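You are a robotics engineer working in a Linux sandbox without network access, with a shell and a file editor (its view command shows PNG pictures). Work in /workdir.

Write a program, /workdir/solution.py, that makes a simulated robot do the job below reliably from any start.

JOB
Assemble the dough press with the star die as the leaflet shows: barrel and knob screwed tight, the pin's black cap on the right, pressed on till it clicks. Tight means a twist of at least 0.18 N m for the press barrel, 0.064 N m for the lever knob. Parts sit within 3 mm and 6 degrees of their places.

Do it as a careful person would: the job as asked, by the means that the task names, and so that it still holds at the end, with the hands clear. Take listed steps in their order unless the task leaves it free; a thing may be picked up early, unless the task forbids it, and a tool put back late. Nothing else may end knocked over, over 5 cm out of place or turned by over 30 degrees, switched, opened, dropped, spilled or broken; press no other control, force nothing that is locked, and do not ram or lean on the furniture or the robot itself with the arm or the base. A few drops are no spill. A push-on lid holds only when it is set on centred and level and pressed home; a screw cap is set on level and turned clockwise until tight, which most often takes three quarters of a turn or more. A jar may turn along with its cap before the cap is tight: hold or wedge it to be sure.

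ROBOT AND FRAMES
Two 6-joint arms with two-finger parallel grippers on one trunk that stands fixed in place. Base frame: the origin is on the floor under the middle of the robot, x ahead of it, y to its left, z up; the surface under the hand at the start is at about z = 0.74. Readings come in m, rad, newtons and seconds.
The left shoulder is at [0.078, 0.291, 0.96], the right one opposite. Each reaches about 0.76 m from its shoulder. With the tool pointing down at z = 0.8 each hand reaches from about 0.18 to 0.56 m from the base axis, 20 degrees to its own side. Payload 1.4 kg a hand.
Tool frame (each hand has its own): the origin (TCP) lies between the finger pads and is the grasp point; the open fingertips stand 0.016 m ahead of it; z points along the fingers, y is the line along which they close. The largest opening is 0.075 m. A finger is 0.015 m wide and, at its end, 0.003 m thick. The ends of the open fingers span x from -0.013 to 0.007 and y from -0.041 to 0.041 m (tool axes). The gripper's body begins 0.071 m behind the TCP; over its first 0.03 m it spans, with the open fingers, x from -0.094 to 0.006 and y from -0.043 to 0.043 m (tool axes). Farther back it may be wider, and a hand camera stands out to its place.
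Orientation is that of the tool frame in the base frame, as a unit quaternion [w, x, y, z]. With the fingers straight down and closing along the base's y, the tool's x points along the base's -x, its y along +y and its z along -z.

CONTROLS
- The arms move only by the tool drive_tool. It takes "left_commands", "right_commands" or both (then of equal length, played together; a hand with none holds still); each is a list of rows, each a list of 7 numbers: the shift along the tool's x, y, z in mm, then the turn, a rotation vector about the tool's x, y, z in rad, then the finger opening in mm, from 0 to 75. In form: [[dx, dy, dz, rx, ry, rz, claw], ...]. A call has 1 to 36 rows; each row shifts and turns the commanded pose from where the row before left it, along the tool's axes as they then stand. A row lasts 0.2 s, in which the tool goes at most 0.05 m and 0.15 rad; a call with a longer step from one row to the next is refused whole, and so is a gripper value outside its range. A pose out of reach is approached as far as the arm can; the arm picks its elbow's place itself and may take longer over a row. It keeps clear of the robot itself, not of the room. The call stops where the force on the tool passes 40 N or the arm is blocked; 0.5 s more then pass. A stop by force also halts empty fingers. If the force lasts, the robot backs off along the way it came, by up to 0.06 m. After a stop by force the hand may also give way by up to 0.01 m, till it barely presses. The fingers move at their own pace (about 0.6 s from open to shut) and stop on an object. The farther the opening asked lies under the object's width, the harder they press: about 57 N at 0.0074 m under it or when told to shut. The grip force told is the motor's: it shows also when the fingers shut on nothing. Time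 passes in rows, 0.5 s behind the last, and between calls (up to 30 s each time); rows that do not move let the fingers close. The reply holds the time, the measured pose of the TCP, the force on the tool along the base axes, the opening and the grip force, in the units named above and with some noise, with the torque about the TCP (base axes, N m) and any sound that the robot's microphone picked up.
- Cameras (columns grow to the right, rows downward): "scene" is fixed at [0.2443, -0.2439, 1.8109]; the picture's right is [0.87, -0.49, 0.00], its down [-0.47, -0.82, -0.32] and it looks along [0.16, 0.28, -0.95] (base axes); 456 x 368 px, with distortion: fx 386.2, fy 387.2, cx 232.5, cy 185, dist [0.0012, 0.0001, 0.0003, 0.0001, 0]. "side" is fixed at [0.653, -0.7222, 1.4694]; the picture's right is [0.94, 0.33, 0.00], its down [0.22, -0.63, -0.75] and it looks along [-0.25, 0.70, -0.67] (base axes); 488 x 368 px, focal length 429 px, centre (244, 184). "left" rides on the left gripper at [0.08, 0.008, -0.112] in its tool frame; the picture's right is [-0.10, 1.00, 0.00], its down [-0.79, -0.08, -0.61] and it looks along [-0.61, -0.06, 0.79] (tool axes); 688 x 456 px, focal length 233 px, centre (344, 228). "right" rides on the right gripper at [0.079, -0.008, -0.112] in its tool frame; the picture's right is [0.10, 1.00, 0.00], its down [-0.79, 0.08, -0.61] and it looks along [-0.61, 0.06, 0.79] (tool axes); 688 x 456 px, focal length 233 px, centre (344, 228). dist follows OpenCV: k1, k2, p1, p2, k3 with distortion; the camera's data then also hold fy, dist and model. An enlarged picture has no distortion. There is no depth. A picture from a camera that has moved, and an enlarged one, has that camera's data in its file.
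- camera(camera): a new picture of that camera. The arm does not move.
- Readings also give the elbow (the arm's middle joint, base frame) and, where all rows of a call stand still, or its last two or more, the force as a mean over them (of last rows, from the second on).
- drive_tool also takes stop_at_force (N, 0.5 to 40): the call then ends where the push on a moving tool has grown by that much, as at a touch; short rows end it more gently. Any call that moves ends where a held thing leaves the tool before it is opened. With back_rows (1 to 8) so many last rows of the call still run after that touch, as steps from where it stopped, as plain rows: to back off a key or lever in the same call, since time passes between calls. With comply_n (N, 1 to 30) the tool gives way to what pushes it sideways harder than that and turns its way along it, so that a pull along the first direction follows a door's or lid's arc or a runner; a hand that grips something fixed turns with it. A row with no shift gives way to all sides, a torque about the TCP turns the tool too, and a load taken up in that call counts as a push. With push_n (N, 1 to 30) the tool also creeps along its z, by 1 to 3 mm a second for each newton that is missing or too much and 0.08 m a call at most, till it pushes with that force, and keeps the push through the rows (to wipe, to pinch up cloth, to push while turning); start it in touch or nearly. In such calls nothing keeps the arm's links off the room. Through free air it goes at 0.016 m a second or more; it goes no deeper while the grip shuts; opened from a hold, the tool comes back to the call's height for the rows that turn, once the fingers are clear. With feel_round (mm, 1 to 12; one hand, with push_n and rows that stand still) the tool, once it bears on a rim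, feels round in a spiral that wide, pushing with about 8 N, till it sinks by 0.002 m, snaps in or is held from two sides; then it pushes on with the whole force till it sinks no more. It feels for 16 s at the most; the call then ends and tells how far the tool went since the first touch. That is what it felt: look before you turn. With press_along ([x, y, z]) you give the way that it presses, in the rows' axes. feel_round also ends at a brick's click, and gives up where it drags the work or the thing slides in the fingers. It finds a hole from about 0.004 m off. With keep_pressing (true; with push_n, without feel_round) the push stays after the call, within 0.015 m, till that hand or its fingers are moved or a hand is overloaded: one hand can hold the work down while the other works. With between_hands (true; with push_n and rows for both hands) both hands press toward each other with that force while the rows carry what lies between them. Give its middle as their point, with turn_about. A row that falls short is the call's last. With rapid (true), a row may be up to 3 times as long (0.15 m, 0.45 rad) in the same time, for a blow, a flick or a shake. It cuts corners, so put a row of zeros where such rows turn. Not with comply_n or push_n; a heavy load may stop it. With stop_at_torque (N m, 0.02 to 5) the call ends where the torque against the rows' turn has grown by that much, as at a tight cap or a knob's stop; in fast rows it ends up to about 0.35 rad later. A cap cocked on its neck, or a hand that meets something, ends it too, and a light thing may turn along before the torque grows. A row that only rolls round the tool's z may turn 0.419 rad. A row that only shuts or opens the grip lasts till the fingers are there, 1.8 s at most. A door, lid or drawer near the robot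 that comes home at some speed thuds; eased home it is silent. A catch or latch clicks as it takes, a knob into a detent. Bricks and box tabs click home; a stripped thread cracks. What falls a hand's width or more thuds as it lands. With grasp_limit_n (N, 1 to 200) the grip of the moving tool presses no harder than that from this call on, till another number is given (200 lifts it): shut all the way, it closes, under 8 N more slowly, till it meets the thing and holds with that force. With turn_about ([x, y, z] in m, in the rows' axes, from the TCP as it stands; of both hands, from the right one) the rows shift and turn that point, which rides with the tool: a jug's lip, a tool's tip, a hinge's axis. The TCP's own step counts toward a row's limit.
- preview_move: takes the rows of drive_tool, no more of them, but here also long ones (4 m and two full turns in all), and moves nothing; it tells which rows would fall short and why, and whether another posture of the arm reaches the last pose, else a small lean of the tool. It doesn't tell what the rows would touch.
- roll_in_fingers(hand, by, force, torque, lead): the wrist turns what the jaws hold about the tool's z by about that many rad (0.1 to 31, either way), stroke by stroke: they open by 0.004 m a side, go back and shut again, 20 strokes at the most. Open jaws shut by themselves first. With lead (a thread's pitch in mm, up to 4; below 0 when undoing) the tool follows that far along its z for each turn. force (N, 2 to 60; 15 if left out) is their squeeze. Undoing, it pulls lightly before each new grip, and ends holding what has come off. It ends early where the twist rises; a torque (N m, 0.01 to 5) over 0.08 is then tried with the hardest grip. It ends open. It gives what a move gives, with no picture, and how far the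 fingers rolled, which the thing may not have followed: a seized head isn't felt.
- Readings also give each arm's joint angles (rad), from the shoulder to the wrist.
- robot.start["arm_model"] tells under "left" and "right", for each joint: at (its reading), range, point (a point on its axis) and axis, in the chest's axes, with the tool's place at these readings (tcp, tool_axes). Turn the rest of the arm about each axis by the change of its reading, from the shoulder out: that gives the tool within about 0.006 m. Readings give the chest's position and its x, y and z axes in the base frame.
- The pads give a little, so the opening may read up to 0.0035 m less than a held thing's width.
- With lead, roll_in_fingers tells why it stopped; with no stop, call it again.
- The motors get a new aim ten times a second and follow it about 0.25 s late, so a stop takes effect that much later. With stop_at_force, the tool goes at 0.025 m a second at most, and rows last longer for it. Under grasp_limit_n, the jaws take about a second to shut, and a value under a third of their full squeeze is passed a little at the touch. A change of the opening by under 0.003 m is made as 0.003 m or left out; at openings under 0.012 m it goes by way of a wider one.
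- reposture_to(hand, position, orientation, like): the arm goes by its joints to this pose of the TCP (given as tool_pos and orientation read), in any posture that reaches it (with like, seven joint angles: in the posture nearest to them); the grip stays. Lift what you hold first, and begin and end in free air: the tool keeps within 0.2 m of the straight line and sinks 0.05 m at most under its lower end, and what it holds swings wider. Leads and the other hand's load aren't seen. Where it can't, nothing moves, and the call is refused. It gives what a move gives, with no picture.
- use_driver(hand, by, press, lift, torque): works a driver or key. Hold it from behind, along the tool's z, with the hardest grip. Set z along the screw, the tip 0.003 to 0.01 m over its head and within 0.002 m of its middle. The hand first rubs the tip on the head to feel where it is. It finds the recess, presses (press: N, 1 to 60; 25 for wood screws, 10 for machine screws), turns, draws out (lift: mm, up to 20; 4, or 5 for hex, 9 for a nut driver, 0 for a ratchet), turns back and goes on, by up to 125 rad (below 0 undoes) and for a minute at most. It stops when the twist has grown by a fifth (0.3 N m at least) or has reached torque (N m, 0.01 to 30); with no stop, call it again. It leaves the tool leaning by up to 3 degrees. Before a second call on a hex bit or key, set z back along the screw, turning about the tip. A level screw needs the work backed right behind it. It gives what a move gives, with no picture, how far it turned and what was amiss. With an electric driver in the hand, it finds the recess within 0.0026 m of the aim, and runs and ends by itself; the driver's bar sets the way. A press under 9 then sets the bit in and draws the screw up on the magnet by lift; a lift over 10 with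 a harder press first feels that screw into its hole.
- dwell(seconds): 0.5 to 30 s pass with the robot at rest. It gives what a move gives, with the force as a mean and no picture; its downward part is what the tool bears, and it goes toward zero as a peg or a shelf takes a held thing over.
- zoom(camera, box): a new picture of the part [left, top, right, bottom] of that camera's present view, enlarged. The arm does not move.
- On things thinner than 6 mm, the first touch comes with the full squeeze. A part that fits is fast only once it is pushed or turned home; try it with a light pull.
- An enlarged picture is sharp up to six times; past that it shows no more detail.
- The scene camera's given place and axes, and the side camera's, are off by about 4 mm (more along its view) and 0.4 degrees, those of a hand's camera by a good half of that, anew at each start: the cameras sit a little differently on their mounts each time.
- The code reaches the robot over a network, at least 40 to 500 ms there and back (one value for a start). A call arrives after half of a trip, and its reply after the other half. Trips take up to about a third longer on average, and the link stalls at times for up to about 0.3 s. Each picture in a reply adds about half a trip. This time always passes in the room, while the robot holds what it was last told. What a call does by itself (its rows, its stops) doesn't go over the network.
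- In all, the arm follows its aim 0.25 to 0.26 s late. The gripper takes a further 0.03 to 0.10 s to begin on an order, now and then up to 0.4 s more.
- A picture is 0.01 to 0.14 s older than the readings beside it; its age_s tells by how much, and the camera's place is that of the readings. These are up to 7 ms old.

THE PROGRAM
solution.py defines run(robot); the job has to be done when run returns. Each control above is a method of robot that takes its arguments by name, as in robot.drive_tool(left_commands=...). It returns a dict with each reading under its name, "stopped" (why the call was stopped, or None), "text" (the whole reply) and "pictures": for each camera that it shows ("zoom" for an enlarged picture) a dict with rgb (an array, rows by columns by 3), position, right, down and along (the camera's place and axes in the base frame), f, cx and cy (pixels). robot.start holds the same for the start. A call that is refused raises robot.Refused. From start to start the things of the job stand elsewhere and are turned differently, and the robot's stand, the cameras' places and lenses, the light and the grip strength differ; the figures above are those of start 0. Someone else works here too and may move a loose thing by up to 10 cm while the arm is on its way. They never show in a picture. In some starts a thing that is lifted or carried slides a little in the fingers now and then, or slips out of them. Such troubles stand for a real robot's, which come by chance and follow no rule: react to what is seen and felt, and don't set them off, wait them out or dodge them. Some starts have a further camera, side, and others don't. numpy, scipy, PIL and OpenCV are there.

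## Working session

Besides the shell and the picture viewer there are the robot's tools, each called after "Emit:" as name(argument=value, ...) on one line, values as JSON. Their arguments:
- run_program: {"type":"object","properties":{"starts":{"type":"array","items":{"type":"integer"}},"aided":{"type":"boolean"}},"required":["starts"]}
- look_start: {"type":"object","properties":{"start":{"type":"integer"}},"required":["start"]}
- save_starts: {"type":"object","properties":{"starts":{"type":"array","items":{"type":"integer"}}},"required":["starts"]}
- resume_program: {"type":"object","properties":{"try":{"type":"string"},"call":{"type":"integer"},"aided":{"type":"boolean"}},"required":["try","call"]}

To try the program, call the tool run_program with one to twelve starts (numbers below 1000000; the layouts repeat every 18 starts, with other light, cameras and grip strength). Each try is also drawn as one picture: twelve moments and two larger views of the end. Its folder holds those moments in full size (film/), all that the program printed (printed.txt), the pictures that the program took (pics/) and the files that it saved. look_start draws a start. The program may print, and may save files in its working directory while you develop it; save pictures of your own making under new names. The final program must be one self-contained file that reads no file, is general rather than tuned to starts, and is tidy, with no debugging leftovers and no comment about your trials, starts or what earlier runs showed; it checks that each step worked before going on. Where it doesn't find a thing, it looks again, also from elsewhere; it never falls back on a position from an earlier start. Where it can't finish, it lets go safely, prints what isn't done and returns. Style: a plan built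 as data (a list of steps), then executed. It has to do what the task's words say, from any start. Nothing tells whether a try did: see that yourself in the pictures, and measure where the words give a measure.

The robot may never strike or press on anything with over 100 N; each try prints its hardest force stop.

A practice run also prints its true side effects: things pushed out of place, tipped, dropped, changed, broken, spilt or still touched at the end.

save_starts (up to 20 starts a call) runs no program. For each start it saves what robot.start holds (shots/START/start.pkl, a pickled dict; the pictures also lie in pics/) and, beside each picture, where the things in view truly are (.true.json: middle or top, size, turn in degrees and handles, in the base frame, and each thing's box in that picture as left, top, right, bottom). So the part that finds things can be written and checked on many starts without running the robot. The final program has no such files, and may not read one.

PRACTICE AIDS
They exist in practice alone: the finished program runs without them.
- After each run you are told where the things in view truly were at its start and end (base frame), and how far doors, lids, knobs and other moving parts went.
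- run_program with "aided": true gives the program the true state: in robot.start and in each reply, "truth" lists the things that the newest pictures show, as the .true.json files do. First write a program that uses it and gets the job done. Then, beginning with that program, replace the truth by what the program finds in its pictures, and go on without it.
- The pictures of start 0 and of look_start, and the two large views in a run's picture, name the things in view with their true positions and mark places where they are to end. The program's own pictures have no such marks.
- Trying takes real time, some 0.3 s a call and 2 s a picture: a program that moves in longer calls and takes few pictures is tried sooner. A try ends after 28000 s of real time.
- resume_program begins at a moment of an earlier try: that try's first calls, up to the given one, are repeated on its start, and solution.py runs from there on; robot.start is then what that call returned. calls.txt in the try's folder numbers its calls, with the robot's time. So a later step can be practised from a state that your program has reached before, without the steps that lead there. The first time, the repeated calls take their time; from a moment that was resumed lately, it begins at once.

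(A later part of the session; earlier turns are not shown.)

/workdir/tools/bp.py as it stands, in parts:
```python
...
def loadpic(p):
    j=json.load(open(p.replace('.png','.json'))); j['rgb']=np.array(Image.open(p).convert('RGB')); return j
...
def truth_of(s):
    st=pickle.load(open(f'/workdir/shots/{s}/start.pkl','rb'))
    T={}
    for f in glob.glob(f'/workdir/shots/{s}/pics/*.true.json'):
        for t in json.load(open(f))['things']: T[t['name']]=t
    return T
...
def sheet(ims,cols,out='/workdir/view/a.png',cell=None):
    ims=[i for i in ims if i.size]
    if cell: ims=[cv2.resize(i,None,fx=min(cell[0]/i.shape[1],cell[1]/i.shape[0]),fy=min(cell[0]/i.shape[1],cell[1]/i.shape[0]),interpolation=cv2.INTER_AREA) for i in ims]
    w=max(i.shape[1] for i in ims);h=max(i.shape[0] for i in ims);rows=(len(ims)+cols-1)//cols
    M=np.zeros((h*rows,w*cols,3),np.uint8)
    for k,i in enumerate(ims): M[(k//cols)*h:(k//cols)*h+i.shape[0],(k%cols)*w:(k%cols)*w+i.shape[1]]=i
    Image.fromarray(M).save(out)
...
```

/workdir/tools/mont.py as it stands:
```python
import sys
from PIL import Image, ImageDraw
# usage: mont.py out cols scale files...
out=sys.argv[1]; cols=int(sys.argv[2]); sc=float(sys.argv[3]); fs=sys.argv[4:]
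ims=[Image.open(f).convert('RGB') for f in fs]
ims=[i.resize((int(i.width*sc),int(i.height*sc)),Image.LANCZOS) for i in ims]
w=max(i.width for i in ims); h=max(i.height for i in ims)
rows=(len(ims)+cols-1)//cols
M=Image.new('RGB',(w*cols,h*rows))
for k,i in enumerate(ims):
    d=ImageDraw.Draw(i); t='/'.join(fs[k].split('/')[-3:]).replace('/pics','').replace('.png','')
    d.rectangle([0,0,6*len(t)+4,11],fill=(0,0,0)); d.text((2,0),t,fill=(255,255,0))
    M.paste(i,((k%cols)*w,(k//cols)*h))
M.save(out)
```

```bash
cd /workdir && cat src/e_vision.py tools/build.py tools/lib.py tools/bp.py exp/base.py
```

```text
# ---------------------------------------------------------------- pictures

# Each paint as log(red / green), log(blue / green) and log brightness, all relative to the table top.
PAINTS = {"table": (0.0, 0.0, 0.0), "wood": (0.36, -0.5, -0.25), "white": (0.15, -0.11, 0.15),
          "rust": (0.9, -1.0, -1.0), "orange": (0.78, -0.9, -0.35), "yellow": (0.3, -1.4, -0.3),
          "green": (-0.55, -0.52, -0.8), "red": (1.22, -0.1, -0.75), "blue": (-0.55, 0.5, -0.65),
          "purple": (0.47, 0.55, -0.4), "black": (0.1, -0.05, -1.45), "steel": (0.15, -0.1, -0.3),
          "hand": (0.1, -0.05, -1.1)}
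PAINT_INDEX = {name: i for i, name in enumerate(PAINTS)}
PAINT_VALUES = np.array(list(PAINTS.values()))
TABLE_COLOUR = np.array([-0.15, 0.1, 5.05])


def colour_features(rgb):
    log = np.log(rgb + 8.0)
    return np.stack([log[..., 0] - log[..., 1], log[..., 2] - log[..., 1], log.mean(-1)], -1)


def table_colour(rgb):
    """The commonest light, bluish colour of a picture."""
    f = colour_features(cv2.blur(rgb.astype(np.float32), (5, 5))[::3, ::3]).reshape(-1, 3)
    blueness = f[:, 1] - f[:, 0]
    f = f[(blueness > 0.08) & (blueness < 0.5) & (f[:, 0] < 0) & (f[:, 2] > 4.2)]
    if len(f) < 300:
        return TABLE_COLOUR
    blueness = f[:, 1] - f[:, 0]
    return np.median(f[blueness > np.percentile(blueness, 40)], 0)


def likeness(features, paint):
    """From 0 to 1: how well colours (relative to the table) agree with paints."""
    strength = np.linalg.norm(paint[..., :2], axis=-1)
    way = paint[..., :2] / np.maximum(strength, 1e-6)[..., None]
    d = features[..., :2] - paint[..., :2]
    lengthwise = (d * way).sum(-1)
    sideways = (d * d).sum(-1) - lengthwise ** 2
    light = np.maximum(np.abs(features[..., 2] - paint[..., 2]) - 0.45, 0)
    return np.exp(-0.5 * (lengthwise ** 2 / (0.07 + 0.3 * strength) ** 2 + sideways / (0.07 + 0.13 * strength) ** 2
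                          + (light / 0.3) ** 2))


class Body:
    def __init__(self, shapes, at):
        self.shapes, self.at = shapes, at

    def corners(self):
        return carry(self.at, np.concatenate([s.corners for s in self.shapes]))


class View:
    """A picture with its pinhole camera; at is the camera's pose (x right, y down, z along)."""

    def __init__(self, picture, table=None):
        self.rgb = picture["rgb"].astype(np.float32)
        axes = np.array([picture["right"], picture["down"], picture["along"]]).T
        self.at = pose(Rotation.from_matrix(axes).as_matrix(), 1000 * np.array(picture["position"]))
        self.f = np.array([picture["f"], picture.get("fy", picture["f"])])
        self.centre = np.array([picture["cx"], picture["cy"]]) - 0.5
        self.size = np.array(self.rgb.shape[1::-1])
        self.table = table_colour(self.rgb) if table is None else table

    @property
    def eye(self):
        return self.at[:3, 3]

    def pixels(self, points):
        p = carry(invert(self.at), points)
        return self.centre + self.f * p[..., :2] / np.maximum(p[..., 2:], 1.0)

    def rays(self, pixels):
        p = (np.asarray(pixels, float) - self.centre) / self.f
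        return unit(np.concatenate([p, np.ones_like(p[..., :1])], -1)) @ self.at[:3, :3].T

    def at_height(self, pixels, z):
        rays = self.rays(pixels)
        return self.eye + rays * ((z - self.eye[2]) / np.minimum(rays[..., 2:], -1e-3))

    def inside(self, pixels, border=3):
        return ((pixels > border) & (pixels < self.size - 1 - border)).all(-1)

    def sample(self, pixels):
        return cv2.remap(self.rgb, pixels.astype(np.float32), None, cv2.INTER_LINEAR, borderMode=cv2.BORDER_REPLICATE)

    def features(self, rgb):
        return colour_features(rgb) - self.table

    def cast(self, bodies, pixels):
        """For each pixel the distance to the nearest of the bodies and its paint."""
        rays = self.rays(pixels)
        depth, paint = np.full(len(rays), np.inf), np.zeros(len(rays), int)
        for body in bodies:
            eye, local = carry(invert(body.at), self.eye), rays @ body.at[:3, :3]
            for shape in body.shapes:
                middle = shape.corners.mean(0)
                room = ((middle - eye) ** 2).sum() - ((shape.corners - middle) ** 2).sum(1).max()
                near = np.flatnonzero(local @ (middle - eye) > (np.sqrt(room) if room > 0 else -np.inf))
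                if len(near):
                    t = shape.hit(eye, local[near])
                    first = t < depth[near]
                    depth[near[first]], paint[near[first]] = t[first], PAINT_INDEX[shape.paint]
        return depth, paint


class Outline:
    """The edges of a body that a view should show, and how strongly the picture has them at offsets beside."""

    def __init__(self, view, body, others, reach, spacing=4.0):
        eye = carry(invert(body.at), view.eye)
        step = max(spacing * np.linalg.norm(body.corners().mean(0) - view.eye) / view.f[0], 0.8)
        points, tangents = map(np.concatenate, zip(*[e for shape in body.shapes for e in shape.edges(eye, step)]))
        world = carry(body.at, points)
        pixels = view.pixels(world)
        normals = unit(view.pixels(carry(body.at, points + 0.1 * tangents)) - pixels)[:, ::-1] * [1, -1]
        keep = view.inside(pixels) & ((world - view.eye) @ view.at[:3, 2] > 20)
        points, world, pixels, normals = points[keep], world[keep], pixels[keep], normals[keep]
        depth, paint = view.cast([body] + others, np.concatenate([pixels + k * normals for k in (-2.5, 0, 2.5)]))
        depth, paint = depth.reshape(3, -1), paint.reshape(3, -1)
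        ahead = np.linalg.norm(world - view.eye, axis=1) - depth
        keep = (ahead[1] < 1.5) & (ahead[[0, 2]].max(0) < 12) & (np.abs(ahead[[0, 2]]).min(0) < 15)
        self.view, self.reach = view, reach
        self.points, self.pixels, self.normals = points[keep], pixels[keep], normals[keep]
        self.paints = paint[[0, 2]][:, keep]
        self.worth = np.where(self.paints[0] == self.paints[1], 0.4, 1.0)
        self.scores, self.offsets = self.search() if keep.any() else np.zeros((2, 0, 2 * reach + 1))

    def search(self):
        steps = np.arange(-self.reach - 3, self.reach + 4)
        line = self.pixels[:, None] + steps[:, None] * self.normals[:, None]
        tangents = self.normals[:, None, ::-1] * [1, -1]
        rgb = np.mean([self.view.sample(line + k * tangents) for k in (-1.2, 0, 1.2)], 0)
        slope = np.linalg.norm(rgb[:, 2:] - rgb[:, :-2], axis=2)
        before, peak, after = slope[:, 1:-3], slope[:, 2:-2], slope[:, 3:-1]
        offsets = steps[3:-3] + np.clip(0.5 * (after - before) / np.maximum(2 * peak - before - after, 1e-3), -0.5, 0.5)
        features = self.view.features(0.5 * (rgb[:, 1:] + rgb[:, :-1]))
        a, b = features[:, :-5], features[:, 5:]
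        paint_a, paint_b = PAINT_VALUES[self.paints][:, :, None]
        fits = [np.where((index == 0)[:, None], np.maximum(likeness(f, p), 0.6 * (1 - likeness(f, other))), likeness(f, p))
                for index, f, p, other in ((self.paints[0], a, paint_a, paint_b), (self.paints[1], b, paint_b, paint_a))]
        scale = np.array([1, 1, 0.25])
        wanted = (paint_b - paint_a) * scale
        progress = ((b - a) * scale * wanted).sum(2) / np.maximum((wanted ** 2).sum(2), 1e-6)
        contrast = np.where((self.worth < 1)[:, None], np.abs(b - a)[..., 2] / 0.1, (progress - 0.1) / 0.45)
        scores = np.sqrt(fits[0] * fits[1]) * np.clip(contrast, 0, 1) * peak / (peak + 8)
        scores *= peak / np.maximum(cv2.dilate(peak, np.ones((1, 7))), 1e-3)
        return scores * (peak >= before) * (peak > after) * self.view.inside(line[:, 3:-3], 1), offsets

    def moved(self, at):
        """How far the edges lie from where they were sought if the body is at this pose."""
        return ((self.view.pixels(carry(at, self.points)) - self.pixels) * self.normals).sum(1)

    def rates(self, at, modes):
        base = self.moved(at)
        return np.stack([(self.moved(at @ step_pose(0.01 * mode)) - base) * 100 for mode in modes], 1)

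    def nearest(self, moved, width):
        gaps = self.offsets - moved[:, None]
        merit = self.scores * np.exp(-0.5 * (gaps / width) ** 2)
        best = np.arange(len(gaps)), merit.argmax(1)
        return gaps[best], merit[best]


def freedom(shifts, turns, frame=None):
    """Ways a body may be off, one row for each: shifts (mm) and turns (degrees) about a frame given in the body's."""
    frame = np.eye(4) if frame is None else frame
    sizes = np.r_[np.broadcast_to(shifts, 3), np.broadcast_to(turns, 3) * DEG]
    return np.array([1000 * step_between(np.eye(4), frame @ step_pose(0.001 * row) @ invert(frame))
                     for row in np.diag(sizes) if row.any()])


class Fit:
    """The pose at which a body's edges best meet those in some views."""

    def __init__(self, views, body, modes, others=(), search=True):
        self.views, self.shapes, self.modes, self.others = views, body.shapes, modes, list(others)
        self.guess, self.amounts, self.support, self.count = body.at, np.zeros(len(modes)), 0.0, 0
        self.covariance = np.eye(len(modes))
        if search:
            self.search()
        for reach, widths in ((8, (4, 3, 2, 2)), (5, (2, 1.5, 1.2, 1, 1))):
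            self.refine(reach, widths)

    @property
    def at(self):
        return self.guess @ step_pose(self.amounts @ self.modes)

    def outlines(self, reach, spacing=4.0):
        found = [Outline(view, Body(self.shapes, self.at), self.others, reach, spacing) for view in self.views]
        return [o for o in found if len(o.points) > 3]

    def search(self):
        """Tries many poses within the body's freedom, in rounds that close in on the best."""
        rng = np.random.default_rng(0)
        for spread in (1.0, 0.4):
            outlines = self.outlines(36, 6.0)
            if not outlines:
                return
            rates = np.concatenate([o.rates(self.at, self.modes) for o in outlines])
            scores = np.concatenate([o.scores * o.worth[:, None] for o in outlines]).astype(np.float32)
            scores = np.pad(scores, ((0, 0), (12, 12)))
            tries, typical = np.zeros((1, len(self.modes))), np.sqrt((rates ** 2).sum(1).mean())
            for size in spread * np.array([1.0, 0.4, 0.15]):
                blur = float(np.clip(0.2 * size * typical, 1.2, 4.0))
                soft = cv2.GaussianBlur(scores, (0, 1), blur) * blur * 2.5
                tries = np.r_[tries, tries[rng.integers(len(tries), size=1500)] + size * rng.normal(size=(1500, len(self.modes)))]
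                columns = np.clip(np.rint(tries @ rates.T).astype(int) + 48, 0, 96)
                merit = np.minimum(soft, 0.8)[np.arange(len(soft)), columns].mean(1)
                tries = tries[np.argsort(0.004 * ((tries + self.amounts) ** 2).sum(1) - merit)[:12]]
            self.amounts = self.amounts + tries[0]

    def refine(self, reach, widths):
        outlines = self.outlines(reach)
        if not outlines:
            self.support = 0.0
            return
        rates = np.concatenate([o.rates(self.at, self.modes) for o in outlines])
        worth = np.concatenate([o.worth for o in outlines])
        for width in widths:
            gaps, merit = map(np.concatenate, zip(*[o.nearest(o.moved(self.at), width) for o in outlines]))
            weights = merit * worth / (1.5 * width) ** 2
            self.covariance = np.linalg.inv(rates.T @ (rates * weights[:, None]) + np.eye(len(self.modes)))
            self.amounts = self.amounts + self.covariance @ (rates.T @ (weights * gaps) - self.amounts)
        self.support, self.count = float(np.average(np.minimum(merit / 0.5, 1), weights=worth)), len(worth)
import sys,glob
# build.py [extra files...]  -> solution.py ; "only=abc" limits the parts
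only=[a[5:] for a in sys.argv[1:] if a.startswith('only=')]
out=[a[4:] for a in sys.argv[1:] if a.startswith('out=')]
parts=sorted(glob.glob('/workdir/src/?_*.py'))
if only: parts=[p for p in parts if p.split('/')[-1][0] in only[0]]
txt=''.join(open(p).read() for p in parts)
for f in sys.argv[1:]:
    if '=' not in f: txt+='\n\n'+open(f).read()
open(out[0] if out else '/workdir/solution.py','w').write(txt)
import glob
for _p in sorted(glob.glob('/workdir/src/?_*.py')):
    exec(compile(open(_p).read(),_p,'exec'),globals())
np.set_printoptions(precision=2,suppress=True,linewidth=170)
# helpers for offline work
from lib import *
import json,pickle
from PIL import Image
def loadpic(p):
    j=json.load(open(p.replace('.png','.json'))); j['rgb']=np.array(Image.open(p).convert('RGB')); return j
def truthT(t):
    T=turn(EZ,t['yaw']*DEG); T[:3,3]=np.array(t['centre'])*1000; T[2,3]=740; return T
def truth_of(s):
    st=pickle.load(open(f'/workdir/shots/{s}/start.pkl','rb'))
    T={}
    for f in glob.glob(f'/workdir/shots/{s}/pics/*.true.json'):
        for t in json.load(open(f))['things']: T[t['name']]=t
    return T
def campose(p): return pose(Rotation.from_matrix(np.array([p['right'],p['down'],p['along']]).T).as_matrix(),np.array(p['position'])*1000)
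def draw(view,bodies,others=(),scale=2,crop=None,marks=True):
    im=cv2.resize(view.rgb,None,fx=scale,fy=scale,interpolation=cv2.INTER_CUBIC).clip(0,255).astype(np.uint8)
    for b in bodies:
        o=Outline(view,b,[x for x in list(bodies)+list(others) if x is not b],4,3.0)
        if not len(o.points): continue
        g,m=o.nearest(np.zeros(len(o.points)),1.5)
        for p,mm,w in zip(o.pixels,m,o.worth):
            c=((0,255,0) if w==1 else (0,255,255)) if mm>0.25 else (255,0,255)
            cv2.circle(im,tuple(np.rint(((p+.5)*scale-.5)*16).astype(int)),14,c,-1,cv2.LINE_AA,4)
    if crop is not None:
        P=np.concatenate([view.pixels(b.corners()) for b in bodies]); lo=np.maximum(P.min(0)-crop,0)*scale; hi=np.minimum(P.max(0)+crop,view.size)*scale
        im=im[int(lo[1]):int(hi[1]),int(lo[0]):int(hi[0])]
    return im
def sheet(ims,cols,out='/workdir/view/a.png',cell=None):
    ims=[i for i in ims if i.size]
    if cell: ims=[cv2.resize(i,None,fx=min(cell[0]/i.shape[1],cell[1]/i.shape[0]),fy=min(cell[0]/i.shape[1],cell[1]/i.shape[0]),interpolation=cv2.INTER_AREA) for i in ims]
    w=max(i.shape[1] for i in ims);h=max(i.shape[0] for i in ims);rows=(len(ims)+cols-1)//cols
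    M=np.zeros((h*rows,w*cols,3),np.uint8)
    for k,i in enumerate(ims): M[(k//cols)*h:(k//cols)*h+i.shape[0],(k%cols)*w:(k%cols)*w+i.shape[1]]=i
    Image.fromarray(M).save(out)
def read_pose(r,h):
    w,x,y,z=r[h+'_orientation']
    return pose(Rotation.from_quat([x,y,z,w]).as_matrix(),np.array(r[h+'_tool_pos'])*1000)
def v6(v): return np.array(v)*[1,1,1,1/DEG,1/DEG,1/DEG]
def raw_points(shapes,eye,step):
    return np.concatenate([e[0] for s in shapes for e in s.edges(eye,step)])
def fit_dims(make,dims,free,items,rounds=((10,5),(8,3),(6,2),(5,1.5),(4,1.2),(4,1)),prior=3.0):
    """items: dicts with view, at, modes, others"""
    d=dict(dims)
    for reach,width in rounds:
        H=np.eye(len(free))/prior**2; b=np.array([(dims[k]-d[k])/prior**2 for k in free]); sup=[]
        for it in items:
            v=it['view']; sh=make(d)
            f=Fit([v],Body(sh,it['at']),it['modes'],it['others'],search=False); it['at']=f.at; sup.append(f.support)
            body=Body(sh,f.at); o=Outline(v,body,it['others'],reach)
            if len(o.points)<10: continue
            eye=carry(invert(f.at),v.eye); step=max(4*np.linalg.norm(body.corners().mean(0)-v.eye)/v.f[0],0.8)
            P0=raw_points(sh,eye,step)
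            from scipy.spatial import cKDTree
            idx=cKDTree(P0).query(o.points)[1]
            J=[]
            for k in free:
                for eps in (1e-4,-1e-4):
                    P1=raw_points(make({**d,k:d[k]+eps}),eye,step)
                    if P1.shape==P0.shape and np.abs(P1-P0).max()<0.01: break
                else: P1=P0
                J.append(((v.pixels(carry(f.at,P1[idx]))-o.pixels)*o.normals).sum(1)/eps)
            J=np.array(J).T; R=o.rates(f.at,it['modes']); g,m=o.nearest(np.zeros(len(idx)),width); w=m*o.worth/(width*1.5)**2
            Hrr=np.linalg.inv(R.T@(R*w[:,None])+np.eye(R.shape[1])*0.1); Hjr=J.T@(R*w[:,None])
            H+=J.T@(J*w[:,None])-Hjr@Hrr@Hjr.T; b+=J.T@(w*g)-Hjr@Hrr@(R.T@(w*g))
        x=np.linalg.solve(H,b)
        for k,dx in zip(free,x): d[k]+=dx*1.3
        print(round(np.mean(sup),3),{k:round(float(d[k]),2) for k in free})
    print('sd',dict(zip(free,np.sqrt(np.diag(np.linalg.inv(H))).round(2).tolist())))
    return d
import pickle, time
np.set_printoptions(precision=2,suppress=True,linewidth=200)
LOG=open('log.txt','w')
def log(*a): print(*a,file=LOG,flush=True)
def v6(v): return np.array(v)*[1,1,1,1/DEG,1/DEG,1/DEG]
```

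```bash
cd /workdir && cat exp/e1.py exp/e2.py tools/t8.py tools/lay.py; ls view pics start0/pics shots/0 shots/0/pics
```

```text
import pickle, time
LOG=open('log.txt','w')
def log(*a): print(*a,file=LOG,flush=True)
def read_pose(r,h):
    w,x,y,z=r[h+'_orientation']
    return pose(Rotation.from_quat([x,y,z,w]).as_matrix(),np.array(r[h+'_tool_pos'])*1000)
class A:
    def __init__(s,robot,h):
        s.r=robot;s.h=h;s.aim=read_pose(robot.start,h);s.claw=75
    def go(s,T,claw=None):
        if claw is not None: s.claw=claw
        q0=joints_for(s.h,s.aim);q1=joints_for(s.h,T)
        for n in range(1,37):
            P=[tool_at(s.h,q0+(q1-q0)*k/n) for k in range(n+1)]
            rows=np.array([step_between(a,b) for a,b in zip(P,P[1:])])
            if np.linalg.norm(rows[:,:3],axis=1).max()<45 and np.linalg.norm(rows[:,3:],axis=1).max()<0.14: break
        r=s.r.drive_tool(**{s.h+'_commands':[list(map(float,x))+[s.claw] for x in rows]+[[0,0,0,0,0,0,s.claw]]})
        s.aim=T; return r
def run(robot):
    t0=time.time()
    rng=np.random.default_rng(0)
    T={t['name']:t for t in robot.start['truth']}
    c=np.array(T['press stand']['centre'])*1000
    D=[]
    for h in ['left','right']:
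        a=A(robot,h); home=a.aim; sg=SIDES[h]
        n=0
        while n<9:
            pitch=rng.uniform(-10,50)*DEG; lean=rng.uniform(-30,30)*DEG; yaw=-sg*rng.uniform(-20,80)*DEG
            P=np.array([c[0]+rng.uniform(-220,-60),c[1]+sg*rng.uniform(60,200),rng.uniform(900,1000)])
            if P[1]*sg>330: continue
            G=shift(*P)@down(yaw,pitch,lean)
            if joint_room(joints_for(h,G))<0.15: continue
            camp=carry(G,[80,0,-112]); al=G[:3,:3]@[-0.61,0,0.79]
            if camp[2]<930 or angle_between(al,c-camp)>35*DEG: continue
            v=invert(G)[:3,:3]@(c-camp)
            if np.arctan2(-v[0],v[2])>42*DEG: continue
            r=a.go(G,claw=[75,75,40,75,20,75,75,0,75][n]); p=robot.camera(camera=h)
            n+=1
            D.append(dict(h=h,aim=G,r={k:v for k,v in r.items() if k!='text'},pic=p['pictures'][h]))
            log(h,n,r['time_s'],r['stopped'],np.round(step_between(G,read_pose(r,h))*[1,1,1,57,57,57],1),r[h+'_force'],r[h+'_torque'],time.time()-t0)
            if n in(2,3,5,8) and h=='left':
                for cam in ['side','scene']:
                    q=robot.start['pictures'][cam]; d=carry(G,[-10,0,-80])/1000-q['position']; z=d@q['along']
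                    u=q['cx']+q['f']*(d@q['right'])/z; v=q['cy']+q['f']*(d@q['down'])/z; w=0.16*q['f']/z
                    try:
                        D[-1][cam]=robot.zoom(camera=cam,box=[int(u-w),int(v-w*.8),int(u+w),int(v+w*.8)])['pictures']['zoom']
                    except robot.Refused as e: log(e)
        a.go(shift(250,sg*330,1000)@down(0,10*DEG),75)
    pickle.dump(dict(D=D,start=robot.start),open('data.pkl','wb'))
def read_pose(r,h):
    w,x,y,z=r[h+'_orientation']
    return pose(Rotation.from_quat([x,y,z,w]).as_matrix(),np.array(r[h+'_tool_pos'])*1000)
def run(robot):
    h='left'; aim=[read_pose(robot.start,h)]; D=[]
    def play(Q,tag,goal=None):
        P=aim+[tool_at(h,q) for q in Q]
        r=robot.drive_tool(left_commands=[list(map(float,step_between(a,b)))+[75] for a,b in zip(P,P[1:])])
        aim[0]=P[-1]; T=read_pose(r,h); q=joints_for(h,T); goal=Q[-1] if goal is None else goal
        log(tag,r['time_s'],np.round((q-goal)*1000,1),np.round(T[:3,3]-tool_at(h,goal)[:3,3],1),r[h+'_force'],r[h+'_torque'])
        D.append((tag,np.array(Q),goal,{k:v for k,v in r.items() if k!='truth'})); return q
    rng=np.random.default_rng(1)
    q0=joints_for(h,aim[0]); G=shift(380,200,920)@down(-20*DEG,25*DEG); q1=joints_for(h,G)
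    play([q0+(q1-q0)*k/8 for k in range(1,9)],'go')
    sg=np.array([1,1,-1,1,-1,1])
    for k in range(3):
        for s in (1,-1):
            play([q1-s*sg*0.04,q1-s*sg*0.04],'away'); play([q1-s*sg*0.04*(1-i/n) for n in [(2,5,12)[k]] for i in range(1,n+1)],f'slide{k} {s}')
    for s in (1,-1):
        for i in range(1,11): play([q1+s*sg*0.003*i+(0 if s==1 else sg*0.03)],f'step {s}')
    for name,A,n,hold in [('d6',0.014,6,1),('d10',0.014,10,1),('d10big',0.024,10,1),('d6slow',0.014,6,2)]:
        for k in range(5):
            q=joints_for(h,shift(*rng.uniform(-8,8,3))@G@turn(rng.normal(size=3)*0.02))
            play([q]+[q+sg*[1,1,1,1.5,1.5,1.5]*A*(1-i/n)*(-1)**i for i in range(n+1) for _ in range(hold)],name)
    pickle.dump(D,open('data.pkl','wb'))
from bp import *
import sys
from scipy.optimize import least_squares
out=pickle.load(open(sys.argv[1] if len(sys.argv)>1 else 'err.pkl','rb'))
def grav(h,q):
    F=joint_frames(h,q); m=[(F[1][:3,3]*.5+F[2][:3,3]*.5,1.3,1),(F[2][:3,3]*.5+F[3][:3,3]*.5,1.0,2),(F[4][:3,3],0.45,3),(carry(F[6],[-40,0,-100]),1.0,5)]
    return np.array([sum(np.cross(c-F[j][:3,3],[0,0,-9.81*w])@(F[j][:3,:3]@JOINT_AXES[j]) for c,w,k in m if k>=j)/1000 for j in range(6)])
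runs=sorted({e[0] for e in out})
for mode in ['base','wide','base+wide','base+sag','wide+sag','base+wide+sag','base+wide+sag+gain','base+gain','wide+gain']:
  allr=[];cost=0
  for run in runs:
    for h in SIDES:
        E=[e for e in out if e[0]==run and e[1]==h]; Q=[joints_for(h,e[2]) for e in E]; G=[grav(h,q) for q in Q]
        if not E: continue
        sig=np.r_[np.ones(6)*3*DEG,np.r_[[15 if 'wide' in mode else 2.5]*3,[0.3*DEG]*3],np.r_[[15 if 'base' in mode else 0.4]*3,0.02*DEG,0.02*DEG,0.4*DEG],np.array([0,.2,.2,1,1,1])*DEG*('sag' in mode),np.ones(6)*0.02*('gain' in mode)]
        def res(x,raw=False):
            p=x*sig; r=[]
            for e,q,g in zip(E,Q,G):
                S=e[4]; T=S@step_pose(p[12:18])@invert(S)@tool_at(h,q+p[:6]+p[18:24]*g+p[24:30]*q)@invert(tool_at(h,q))@e[2]@step_pose(p[6:12])
                piv=invert(T)@S@shift(z=60)
                r.append(v6(step_between(T@piv,e[3]@piv))/[.5,.5,.5,.2,.2,.2])
            return np.array(r)*[.5,.5,.5,.2,.2,.2] if raw else np.r_[np.ravel(r),x]
        so=least_squares(res,np.zeros(30)); x=so.x; cost+=so.cost; r=res(x,True); allr.append(r); p=x*sig
        if mode in('base+wide+sag+gain',): print(run,h,np.round(p[:6]/DEG,1),np.round(v6(p[6:12]),1),np.round(v6(p[12:18]),1),np.round(p[19:24]/DEG,2),np.round(p[24:]*100,1))
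  print(mode,round(cost),np.sqrt((np.concatenate(allr)**2).mean(0)),np.abs(np.concatenate(allr)).max(0))
import json,glob,pickle,sys,os
for s in map(int,sys.argv[1:]):
    T={}
    for f in glob.glob(f'shots/{s}/pics/*.true.json'):
        for t in json.load(open(f))['things']: T[t['name']]=t
    st=pickle.load(open(f'shots/{s}/start.pkl','rb'))
    print('==',s,list(st['pictures']),st['left_tool_pos'],st['right_tool_pos'],st['chest position'], st['pictures']['scene']['position'])
    for n,t in sorted(T.items()):
        if 'size' in t and ('press' in n or 'pin' in n or 'die' in n or 'knob' in n or 'dish' in n): print('  ',n,t['centre'],t['size'],t['yaw'],t['tilt'],t['foot_top_z'])
    print('   other:',[n for n in T if not ('press' in n or 'pin' in n or 'die' in n or 'knob' in n or 'dish' in n)])
pics:

shots/0:
pics
start.pkl

shots/0/pics:
000_left.json
000_left.png
000_left.true.json
000_right.json
000_right.png
000_right.true.json
000_scene.json
000_scene.png
000_scene.true.json
000_side.json
000_side.png
000_side.true.json

start0/pics:
000_left.json
000_left.png
000_right.json
000_right.png
000_scene.json
000_scene.png
000_side.json
000_side.png

view:
a.png
b.png
```

View /workdir/start0/pics/000_scene.png

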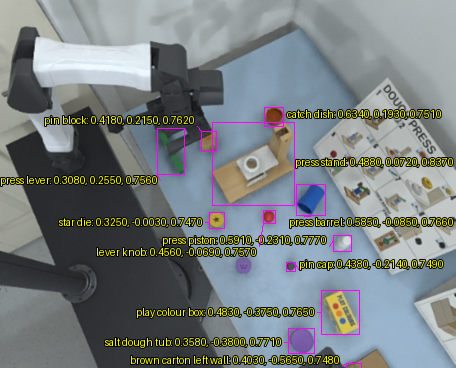

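View /workdir/start0/pics/000_side.png

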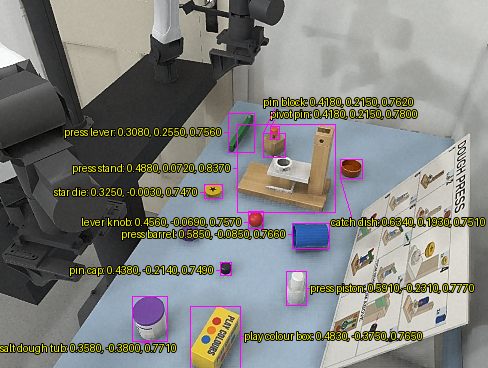

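```bash
cd /workdir && ls runs/002_start0/pics runs/004_start0/pics runs/003_start0/pics; cat > tools/lay2.py <<'E'
from bp import *
for s in range(18):
    T=truth_of(s)
    if not T: print(s,'none'); continue
    st=pickle.load(open(f'/workdir/shots/{s}/start.pkl','rb'))
    o=[]
    for n,k in [('stand','press stand'),('dish','catch dish'),('die','star die'),('barrel','press barrel'),('piston','press piston'),('lever','press lever'),('block','pin block'),('cap','pin cap'),('knob','lever knob')]:
        t=T.get(k)
        o.append(f"{n} ?" if t is None else f"{n} {t['centre'][0]*1000:.0f},{t['centre'][1]*1000:.0f}"+(f"/{t['yaw']}" if n in('stand','barrel','lever') else ''))
    print(s,' | '.join(o))
E
cd tools && python3 lay2.py
```

```text
runs/002_start0/pics:
000_left.json
000_left.png
000_right.json
000_right.png
000_scene.json
000_scene.png
000_side.json
000_side.png
001_zoom.json
001_zoom.png
002_zoom.json
002_zoom.png
003_zoom.json
003_zoom.png
004_zoom.json
004_zoom.png
005_zoom.json
005_zoom.png
006_zoom.json
006_zoom.png
007_zoom.json
007_zoom.png
008_zoom.json
008_zoom.png
009_zoom.json
009_zoom.png
010_zoom.json
010_zoom.png
011_zoom.json
011_zoom.png
012_zoom.json
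012_zoom.png

runs/003_start0/pics:
000_left.json
000_left.png
000_right.json
000_right.png
000_scene.json
000_scene.png
000_side.json
000_side.png
001_zoom.json
001_zoom.png
002_zoom.json
002_zoom.png
003_zoom.json
003_zoom.png
004_zoom.json
004_zoom.png
005_zoom.json
005_zoom.png
006_zoom.json
006_zoom.png
007_zoom.json
007_zoom.png
008_zoom.json
008_zoom.png
009_zoom.json
009_zoom.png
010_zoom.json
010_zoom.png

runs/004_start0/pics:
000_left.json
000_left.png
000_right.json
000_right.png
000_scene.json
000_scene.png
000_side.json
000_side.png
054_left.json
054_left.png
055_zoom.json
055_zoom.png
0 stand 488,72/-90.0 | dish 634,193 | die 325,-3 | barrel 585,-85/24.0 | piston 591,-231 | lever 308,255/178.0 | block 418,215 | cap 438,-214 | knob 456,-69
1 stand 475,33/99.0 | dish 369,203 | die 374,-110 | barrel 596,-103/-134.0 | piston 279,-129 | lever 538,266/66.0 | block 526,178 | cap 547,-211 | knob 437,-109
2 stand 550,-4/-80.0 | dish 351,69 | die 347,-71 | barrel 647,-137/-109.0 | piston 545,-242 | lever 465,244/18.0 | block 601,148 | cap 512,-161 | knob 427,-135
3 stand 518,49/86.0 | dish 299,258 | die 318,65 | barrel 509,-117/118.0 | piston 567,-220 | lever 495,332/63.0 | block 374,160 | cap 389,-137 | knob 369,-64
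4 none
5 stand 507,91/-93.0 | dish 288,168 | die 462,-161 | barrel 588,-67/137.0 | piston 406,219 | lever 346,335/97.0 | block 515,203 | cap 397,-178 | knob 466,-88
6 stand 607,71/-8.0 | dish 379,309 | die 426,34 | barrel 587,-157/-179.0 | piston 455,-86 | lever 533,272/-60.0 | block 443,152 | cap 444,-229 | knob 454,-175
7 stand 496,88/-88.0 | dish 326,316 | die 310,-22 | barrel 528,-46/87.0 | piston 440,-127 | lever 445,376/55.0 | block 544,265 | cap 443,-27 | knob 382,-13
8 stand 415,34/-86.0 | dish 565,154 | die 231,-42 | barrel 507,-102/127.0 | piston 439,-247 | lever 329,262/123.0 | block 367,137 | cap 363,-151 | knob 337,-84
9 stand 517,52/-82.0 | dish 347,351 | die 396,-153 | barrel 559,-122/112.0 | piston 284,5 | lever 451,186/-78.0 | block 321,77 | cap 421,-255 | knob 475,-99
10 stand 548,19/-94.0 | dish 372,138 | die 449,-94 | barrel 605,-143/90.0 | piston 534,-192 | lever 440,239/88.0 | block 499,138 | cap 440,-268 | knob 346,-33
11 stand 511,23/-84.0 | dish 385,173 | die 340,-63 | barrel 591,-108/88.0 | piston 564,-326 | lever 451,299/-49.0 | block 484,159 | cap 418,-129 | knob 506,-110
12 stand 402,56/81.0 | dish 452,224 | die 393,-147 | barrel 582,19/-91.0 | piston 560,-60 | lever 520,347/129.0 | block ? | cap 526,-195 | knob 435,-72
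13 none
14 none
15 stand 505,33/-96.0 | dish 274,172 | die 327,19 | barrel 545,-99/151.0 | piston 362,-107 | lever 387,285/81.0 | block 576,145 | cap 456,-221 | knob 421,-76
16 stand 610,77/-1.0 | dish 489,98 | die 474,-61 | barrel 625,-156/106.0 | piston 355,40 | lever 546,296/-89.0 | block 414,129 | cap 320,-188 | knob 473,-149
17 stand 463,119/-83.0 | dish 481,355 | die 319,6 | barrel 522,-66/14.0 | piston 488,-187 | lever 619,291/15.0 | block 509,276 | cap 447,-33 | knob 389,-44
```

```bash
cd /workdir && python3 tools/mont.py view/a.png 4 0.7 runs/002_start0/pics/0{01,02,03,04,05,06,07,08,09,10,11,12}_zoom.png
```

```text
(no output)
```

View /workdir/view/a.png

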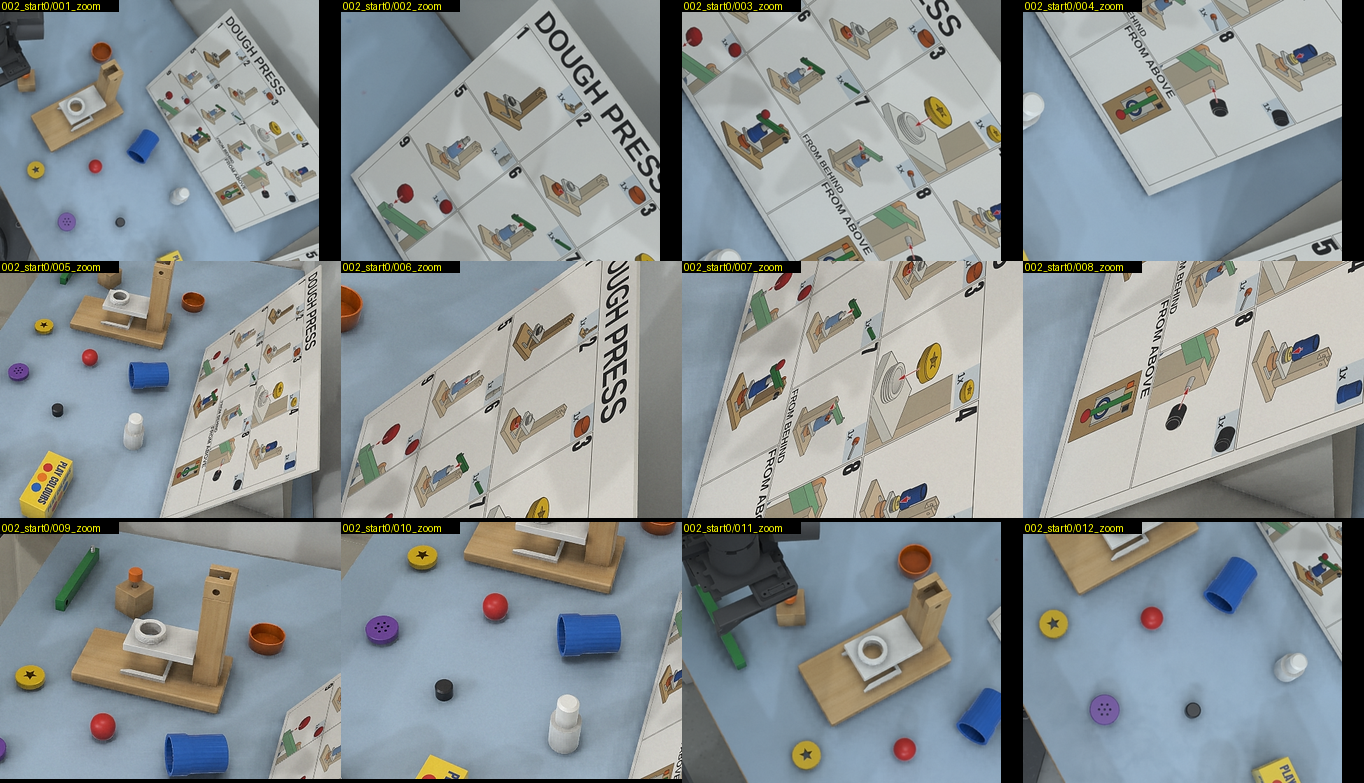

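```bash
cd /workdir && cut -c1-150 runs/006_start4/log.txt | head -34; echo; cut -c1-150 runs/006_start13/log.txt | head -34; python3 - <<'E'
import pickle
st=pickle.load(open('/workdir/shots/0/start.pkl','rb'))
print(st.keys()); print(st['text'][:1500])
E
```

```text
go 2.2 [ -4.4   8.3 -13.3  13.9   5.   -8.8] [ 0.1 -1.1  0.6] [0.1, -0.9, 0.7] [-0.03, 0.03, 0.0]
away 3.2 [ 5.4  6.4 -3.6  3.9 -9.6  4.3] [ 0.1  0.4 -1.2] [1.5, -0.2, 0.5] [0.01, -0.02, -0.03]
slide0 1 4.5 [-6.3 -6.3 11.2 -8.5  6.8 -7.7] [-1.5 -0.9 -0.9] [-2.0, 0.2, -0.1] [0.05, -0.01, 0.08]
away 5.5 [ -4.2  -9.8  13.9 -10.2   4.9  -8.9] [-1.7 -0.6 -0.5] [-0.6, -0.7, -0.8] [0.01, 0.0, 0.02]
slide0 -1 6.6 [ 5.1  7.6 -3.3  3.7 -5.6  2.7] [ 0.1  0.9 -1.6] [2.1, -0.6, -0.1] [0.0, 0.02, 0.01]
away 7.6 [  8.2  11.4  -8.6   8.4 -12.3  10.2] [ 0.6  1.  -1.5] [0.9, -0.4, 0.6] [0.02, 0.03, 0.02]
slide1 1 9.2 [ -3.3 -12.3  16.  -13.2   6.8  -6.8] [-1.3  0.1 -0.2] [-2.2, 0.9, -0.6] [-0.02, 0.03, 0.02]
away 10.2 [ -2.2 -11.9  16.2 -14.    4.1  -5.1] [-1.2  0.  -0.3] [-1.0, 0.0, -1.1] [-0.03, -0.04, 0.05]
slide1 -1 12.0 [ 11.1   9.9  -7.8   8.  -12.1   7. ] [ 0.7  1.9 -1.2] [1.1, 0.4, -0.3] [0.01, -0.01, 0.0]
away 13.0 [ 10.   11.8 -12.9  14.1 -13.4  11.7] [ 0.7  1.5 -0.7] [0.9, -0.1, -0.1] [0.01, -0.01, -0.03]
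slide2 1 16.0 [ -7.6  -8.1  16.5 -17.6  10.1  -8.3] [-0.9 -1.  -1.4] [-0.8, 0.3, -0.7] [-0.03, -0.02, 0.01]
away 17.1 [ -4.6  -8.8  12.  -12.7   6.7  -5. ] [-0.5 -0.6 -0.1] [-0.6, 0.1, -1.0] [0.01, -0.04, 0.01]
slide2 -1 20.3 [  3.7  13.5 -10.7   9.8  -3.9   3.4] [ 0.6  0.6 -1.6] [1.4, 0.4, -0.3] [0.0, 0.03, -0.06]
step 1 21.1 [ 0.5 10.1 -5.3  6.7 -1.1  0.2] [-0.4  0.1 -2. ] [0.9, 0.0, -0.2] [0.03, 0.03, 0.03]
step 1 21.9 [-0.4  7.  -2.6  4.   1.5 -2.8] [-0.4  0.1 -1.7] [0.5, -0.7, 0.1] [0.02, -0.04, 0.02]
step 1 22.7 [-2.1  3.9  1.  -1.4  4.2 -4.6] [-0.2 -0.2 -1.5] [0.3, -0.2, 0.9] [-0.02, 0.03, 0.01]
step 1 23.6 [-1.7  2.1  2.4 -2.5 -1.1 -2. ] [-0.5 -0.7 -1.3] [-1.3, -0.8, -0.4] [0.01, -0.02, -0.02]
step 1 24.4 [-4.4 -1.1  5.3 -5.1  1.8 -4.7] [-0.8 -1.2 -0.9] [-1.2, -0.5, -0.5] [-0.03, -0.01, 0.0]
step 1 25.2 [ -4.8  -5.7  11.2 -11.4   4.4  -7.2] [-0.8 -1.  -0.9] [-0.3, -1.1, -0.3] [0.02, -0.04, 0.02]
step 1 26.0 [ -4.3  -6.1  10.9  -7.7   8.  -10.5] [-1.4 -0.2 -0.9] [-2.5, 0.4, -0.5] [-0.01, -0.05, 0.07]
step 1 26.8 [-7.2 -9.6 11.  -4.9  9.1 -5.7] [-2.1 -0.6 -0. ] [-1.1, 0.1, -1.0] [0.03, -0.04, 0.03]
step 1 27.7 [ -8.8 -11.3  14.2  -9.2  13.5  -6.9] [-1.9 -0.5 -0.2] [-1.4, 0.6, -1.3] [-0.01, -0.01, 0.02]
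step 1 28.5 [-2.7 -8.  11.8 -7.7  4.  -1.3] [-1.5  0.1 -0.6] [-1.4, -0.6, -0.9] [0.0, -0.02, 0.01]
step -1 29.3 [ 0.3 -5.   8.8 -4.7  1.   1.7] [-1.2  0.7 -0.8] [-0.9, 0.2, -1.3] [-0.02, -0.04, 0.02]
step -1 30.1 [-0.8 -2.9  5.9 -2.6  1.4  3.3] [-1.   0.4 -0.7] [-0.9, 0.4, 0.2] [0.02, 0.02, -0.02]
step -1 31.0 [ 2.2  0.1  2.9  0.4 -1.6  6.3] [-0.7  1.  -0.9] [-0.8, 0.8, -0.1] [-0.01, 0.01, -0.01]
step -1 31.8 [ 3.2  2.2  0.5  1.4 -2.7  3.5] [-0.3  0.9 -0.9] [0.5, 0.0, 0.2] [0.01, -0.02, 0.01]
step -1 32.6 [ 5.8  5.  -2.2  4.3 -5.6  6.1] [-0.2  1.4 -1.1] [0.6, 0.3, 0.5] [-0.01, 0.02, -0.01]
step -1 33.4 [ 8.8  8.  -5.2  7.3 -8.6  9.1] [ 0.1  2.  -1.4] [0.0, -0.9, 0.8] [-0.03, 0.05, -0.04]
step -1 34.3 [  8.7  10.7  -8.3  10.6 -10.3   9.3] [ 0.1  1.6 -1.5] [0.0, -0.2, -0.8] [-0.02, -0.01, -0.02]
step -1 35.1 [  8.7  14.7 -12.4   7.3 -13.9  11.4] [ 1.8  0.6 -1.3] [1.5, 0.3, 0.6] [0.01, -0.03, -0.05]
step -1 35.9 [  4.3  16.3 -14.3   9.6  -5.4   7.1] [ 1.6  0.4 -1.4] [1.4, 0.3, 0.5] [-0.03, 0.01, 0.0]
step -1 36.7 [ 5.5 10.6 -9.3  4.4 -7.5  2.7] [ 1.5  0.3 -0.8] [1.5, -0.3, 0.0] [-0.02, 0.03, -0.03]
d6 39.0 [ 4.3 -0.7 -6.2 -0.3 -5.7  2.7] [ 2.1 -0.   2.1] [0.6, -0.2, 0.4] [0.05, 0.01, 0.01]

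go 2.2 [ -6.8  16.9 -17.3  11.6   6.5  -4.9] [ 1.3 -1.9 -0.8] [1.9, -1.1, 1.1] [0.0, 0.04, 0.05]
away 3.3 [  7.3  13.5 -15.4  13.2  -9.5   7.9] [ 1.4  0.8 -0.4] [1.3, 0.1, 1.1] [-0.03, -0.02, -0.05]
slide0 1 4.4 [ -5.3 -11.6  15.   -8.9   6.2  -4.8] [-2.2 -0.3 -0.4] [-0.7, 0.4, -0.9] [-0.01, 0.0, 0.02]
away 5.5 [ -3.3 -11.   15.1  -9.8   6.2  -5.8] [-1.9  0.1 -0.5] [-1.5, 0.9, -0.1] [0.03, -0.03, 0.03]
slide0 -1 6.6 [  4.4  18.9 -16.5  12.2  -4.9   6. ] [ 1.6  0.5 -1.7] [0.7, 0.5, 0.0] [-0.03, 0.01, -0.02]
away 7.7 [  6.   13.4 -10.6   8.3 -10.9   6.3] [ 0.9  0.2 -1.5] [0.7, -0.1, -0.5] [-0.03, 0.01, -0.01]
slide1 1 9.4 [ -7.1 -13.3  17.8 -13.6  10.9  -3.3] [-1.8 -0.2 -0.4] [-1.5, 0.4, -0.5] [0.0, -0.01, 0.01]
away 10.5 [ -4.9 -13.2  19.5 -11.9   7.7 -11.4] [-2.8 -0.2 -1. ] [-1.4, -0.5, -0.6] [0.01, -0.01, 0.02]
slide1 -1 12.2 [ 2.   4.5 -2.3  6.2 -3.7  6.1] [-0.8  0.6 -1.1] [1.9, -1.2, 0.1] [-0.04, 0.05, -0.03]
away 13.3 [  6.6  13.1 -11.5  13.6  -9.8   7.1] [ 0.1  0.9 -1.5] [1.0, 0.1, 0.5] [0.01, 0.04, -0.04]
slide2 1 16.4 [-7.1 -6.8  9.8 -7.8 12.8 -5.2] [-1.  -0.2 -0.4] [-1.5, 0.5, -0.2] [-0.01, 0.0, 0.0]
away 17.4 [-2.1 -7.1  8.9 -7.8  4.1 -7. ] [-0.7 -0.2 -0. ] [-1.2, 0.5, -0.7] [0.02, -0.04, 0.04]
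slide2 -1 20.6 [ 13.2  14.6 -12.1  11.7 -14.3  12.7] [ 1.1  2.4 -1.6] [2.1, 0.0, -0.3] [0.0, 0.02, 0.02]
step 1 21.4 [ 10.2  11.6  -9.1   8.7 -11.3   9.7] [ 0.8  1.8 -1.4] [1.3, -0.5, -0.4] [0.01, -0.02, -0.01]
step 1 22.3 [ 6.9  5.2 -0.4  1.1 -8.4  8.7] [ 0.1  1.3 -1.6] [0.9, -0.7, 0.3] [0.01, 0.02, 0.0]
step 1 23.2 [ 4.1  1.9  3.  -3.9 -5.3  5.9] [ 0.2  0.7 -1.3] [0.6, -0.8, 1.2] [-0.01, 0.0, -0.01]
step 1 24.1 [ 3.   1.9  1.8 -1.5 -3.   2.4] [-0.1  0.7 -1.1] [-1.6, 0.1, -1.1] [-0.01, -0.02, -0.03]
step 1 25.0 [-0.4 -1.7  5.6 -5.   0.  -0.7] [-0.5 -0.  -0.8] [0.6, -0.1, 0.1] [0.02, 0.02, -0.03]
step 1 25.9 [-1.4 -4.3  8.  -7.4  2.3 -2.1] [-0.5 -0.  -0.6] [0.4, 0.1, -0.1] [-0.04, 0.02, 0.01]
step 1 26.9 [-3.1 -6.5  8.8 -2.9  3.4 -0.2] [-1.8 -0.  -0.4] [0.3, 0.1, 0.1] [0.01, -0.03, 0.02]
step 1 27.8 [-5.7 -9.  12.1 -6.6  6.2 -2.8] [-2.  -0.5 -0.4] [-0.8, -0.5, 0.4] [-0.01, -0.03, 0.03]
step 1 28.8 [ -4.9 -10.2  13.2  -8.    6.3  -6.6] [-1.9 -0.4 -0.3] [-1.9, 0.1, -0.6] [0.01, -0.03, 0.01]
step 1 29.7 [ -4.2 -14.8  18.  -13.2   6.   -6.6] [-1.9 -0.2 -0. ] [-1.2, 0.8, -0.2] [0.01, 0.02, 0.01]
step -1 30.6 [ -2.1 -11.5  14.7 -10.2   3.4  -4.4] [-1.6  0.1 -0.2] [-1.3, 0.4, 0.3] [0.04, 0.01, 0.02]
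step -1 31.5 [ 1.  -8.1 11.3 -7.2  0.4 -1.4] [-1.3  0.7 -0.4] [-2.0, 0.7, 0.7] [0.03, -0.01, 0.0]
step -1 32.3 [-0.3 -5.1  8.2 -3.9  0.7  0.1] [-1.3  0.4 -0.6] [-0.1, 0.5, -0.4] [-0.02, -0.03, 0.04]
step -1 33.2 [ 2.4 -2.   5.1 -0.9 -2.2  2.8] [-1.   0.9 -0.8] [-0.9, -0.4, -0.6] [0.03, 0.0, -0.01]
step -1 34.1 [ 2.8  1.5  1.4  2.7 -0.7  6.2] [-0.8  1.4 -1. ] [-0.3, 0.0, 0.0] [-0.02, 0.01, 0.02]
step -1 35.0 [ 3.   5.  -1.6  5.1 -4.9  8.1] [-0.7  0.8 -1.4] [-0.9, 0.8, -0.2] [0.0, -0.02, -0.02]
step -1 35.9 [ 5.5  6.5 -2.2  3.2 -4.5  7.2] [ 0.1  1.4 -1.6] [1.1, -0.3, 0.1] [-0.01, -0.02, -0.02]
step -1 36.9 [ 6.  10.1 -6.6  7.  -6.5  7.9] [ 0.4  1.2 -1.6] [1.0, 1.8, -0.3] [-0.05, -0.02, -0.06]
step -1 37.8 [ 8.  13.  -9.6  9.9 -9.1 10. ] [ 0.5  1.5 -1.8] [0.5, 0.4, -0.6] [0.03, -0.02, -0.02]
step -1 38.6 [  7.7  15.1 -11.6  12.6 -10.3   8.1] [ 0.3  1.2 -2. ] [1.7, -0.3, 0.0] [0.0, 0.02, -0.03]
d6 41.1 [ 2.2  1.8  1.6 -3.9 -0.9  7.7] [ 0.6  0.8 -0.8] [-0.6, -0.1, -1.5] [0.0, 0.0, 0.0]
dict_keys(['stopped', 'text', 'time_s', 'left_tool_pos', 'left_orientation', 'left_force', 'left_torque', 'left_finger_gap', 'left_grasp_force', 'left_joint angles', 'left_elbow', 'right_tool_pos', 'right_orientation', 'right_force', 'right_torque', 'right_finger_gap', 'right_grasp_force', 'right_joint angles', 'right_elbow', 'chest position', 'chest axes', 'pictures', 'arm_model'])
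time_s: 0.0
left_tool_pos: [0.2913, 0.1618, 0.9968]
left_orientation: [0.003, 0.003, 1.0, -0.005]
left_force: [0.0, -0.7, -0.1]
left_torque: [0.04, 0.02, -0.02]
left_finger_gap: 0.075
left_grasp_force: 0.1
left_joint angles: [0.463, 0.129, 0.0, 1.62, 1.382, 1.564, 0.457]
left_elbow: [0.108, 0.2762, 1.2219]
right_tool_pos: [0.2773, -0.4434, 0.9935]
right_orientation: [0.002, 0.002, 1.0, -0.007]
right_force: [0.2, -0.1, -0.6]
right_torque: [-0.03, -0.03, 0.01]
right_finger_gap: 0.075
right_grasp_force: 0.0
right_joint angles: [-0.497, 0.091, 0.0, 1.676, 1.367, 1.581, -0.494]
right_elbow: [0.099, -0.3211, 1.2229]
chest position: [0.0001, -0.0, 0.96]
chest axes: [[1.0, 0.0, 0.0], [0.0, 1.0, 0.0], [0.0, 0.0, 1.0]]
```

```bash
cd /workdir && python3 - <<'E'
import sys; sys.path.insert(0,'tools')
from bp import *
ims=[]
for s in (0,5,9):
  for h in ('left','right'):
    p=loadpic(f'shots/{s}/pics/000_{h}.png'); ims.append(p['rgb'])
sheet(ims,3,cell=(460,305))
E
```

```text
(no output)
```

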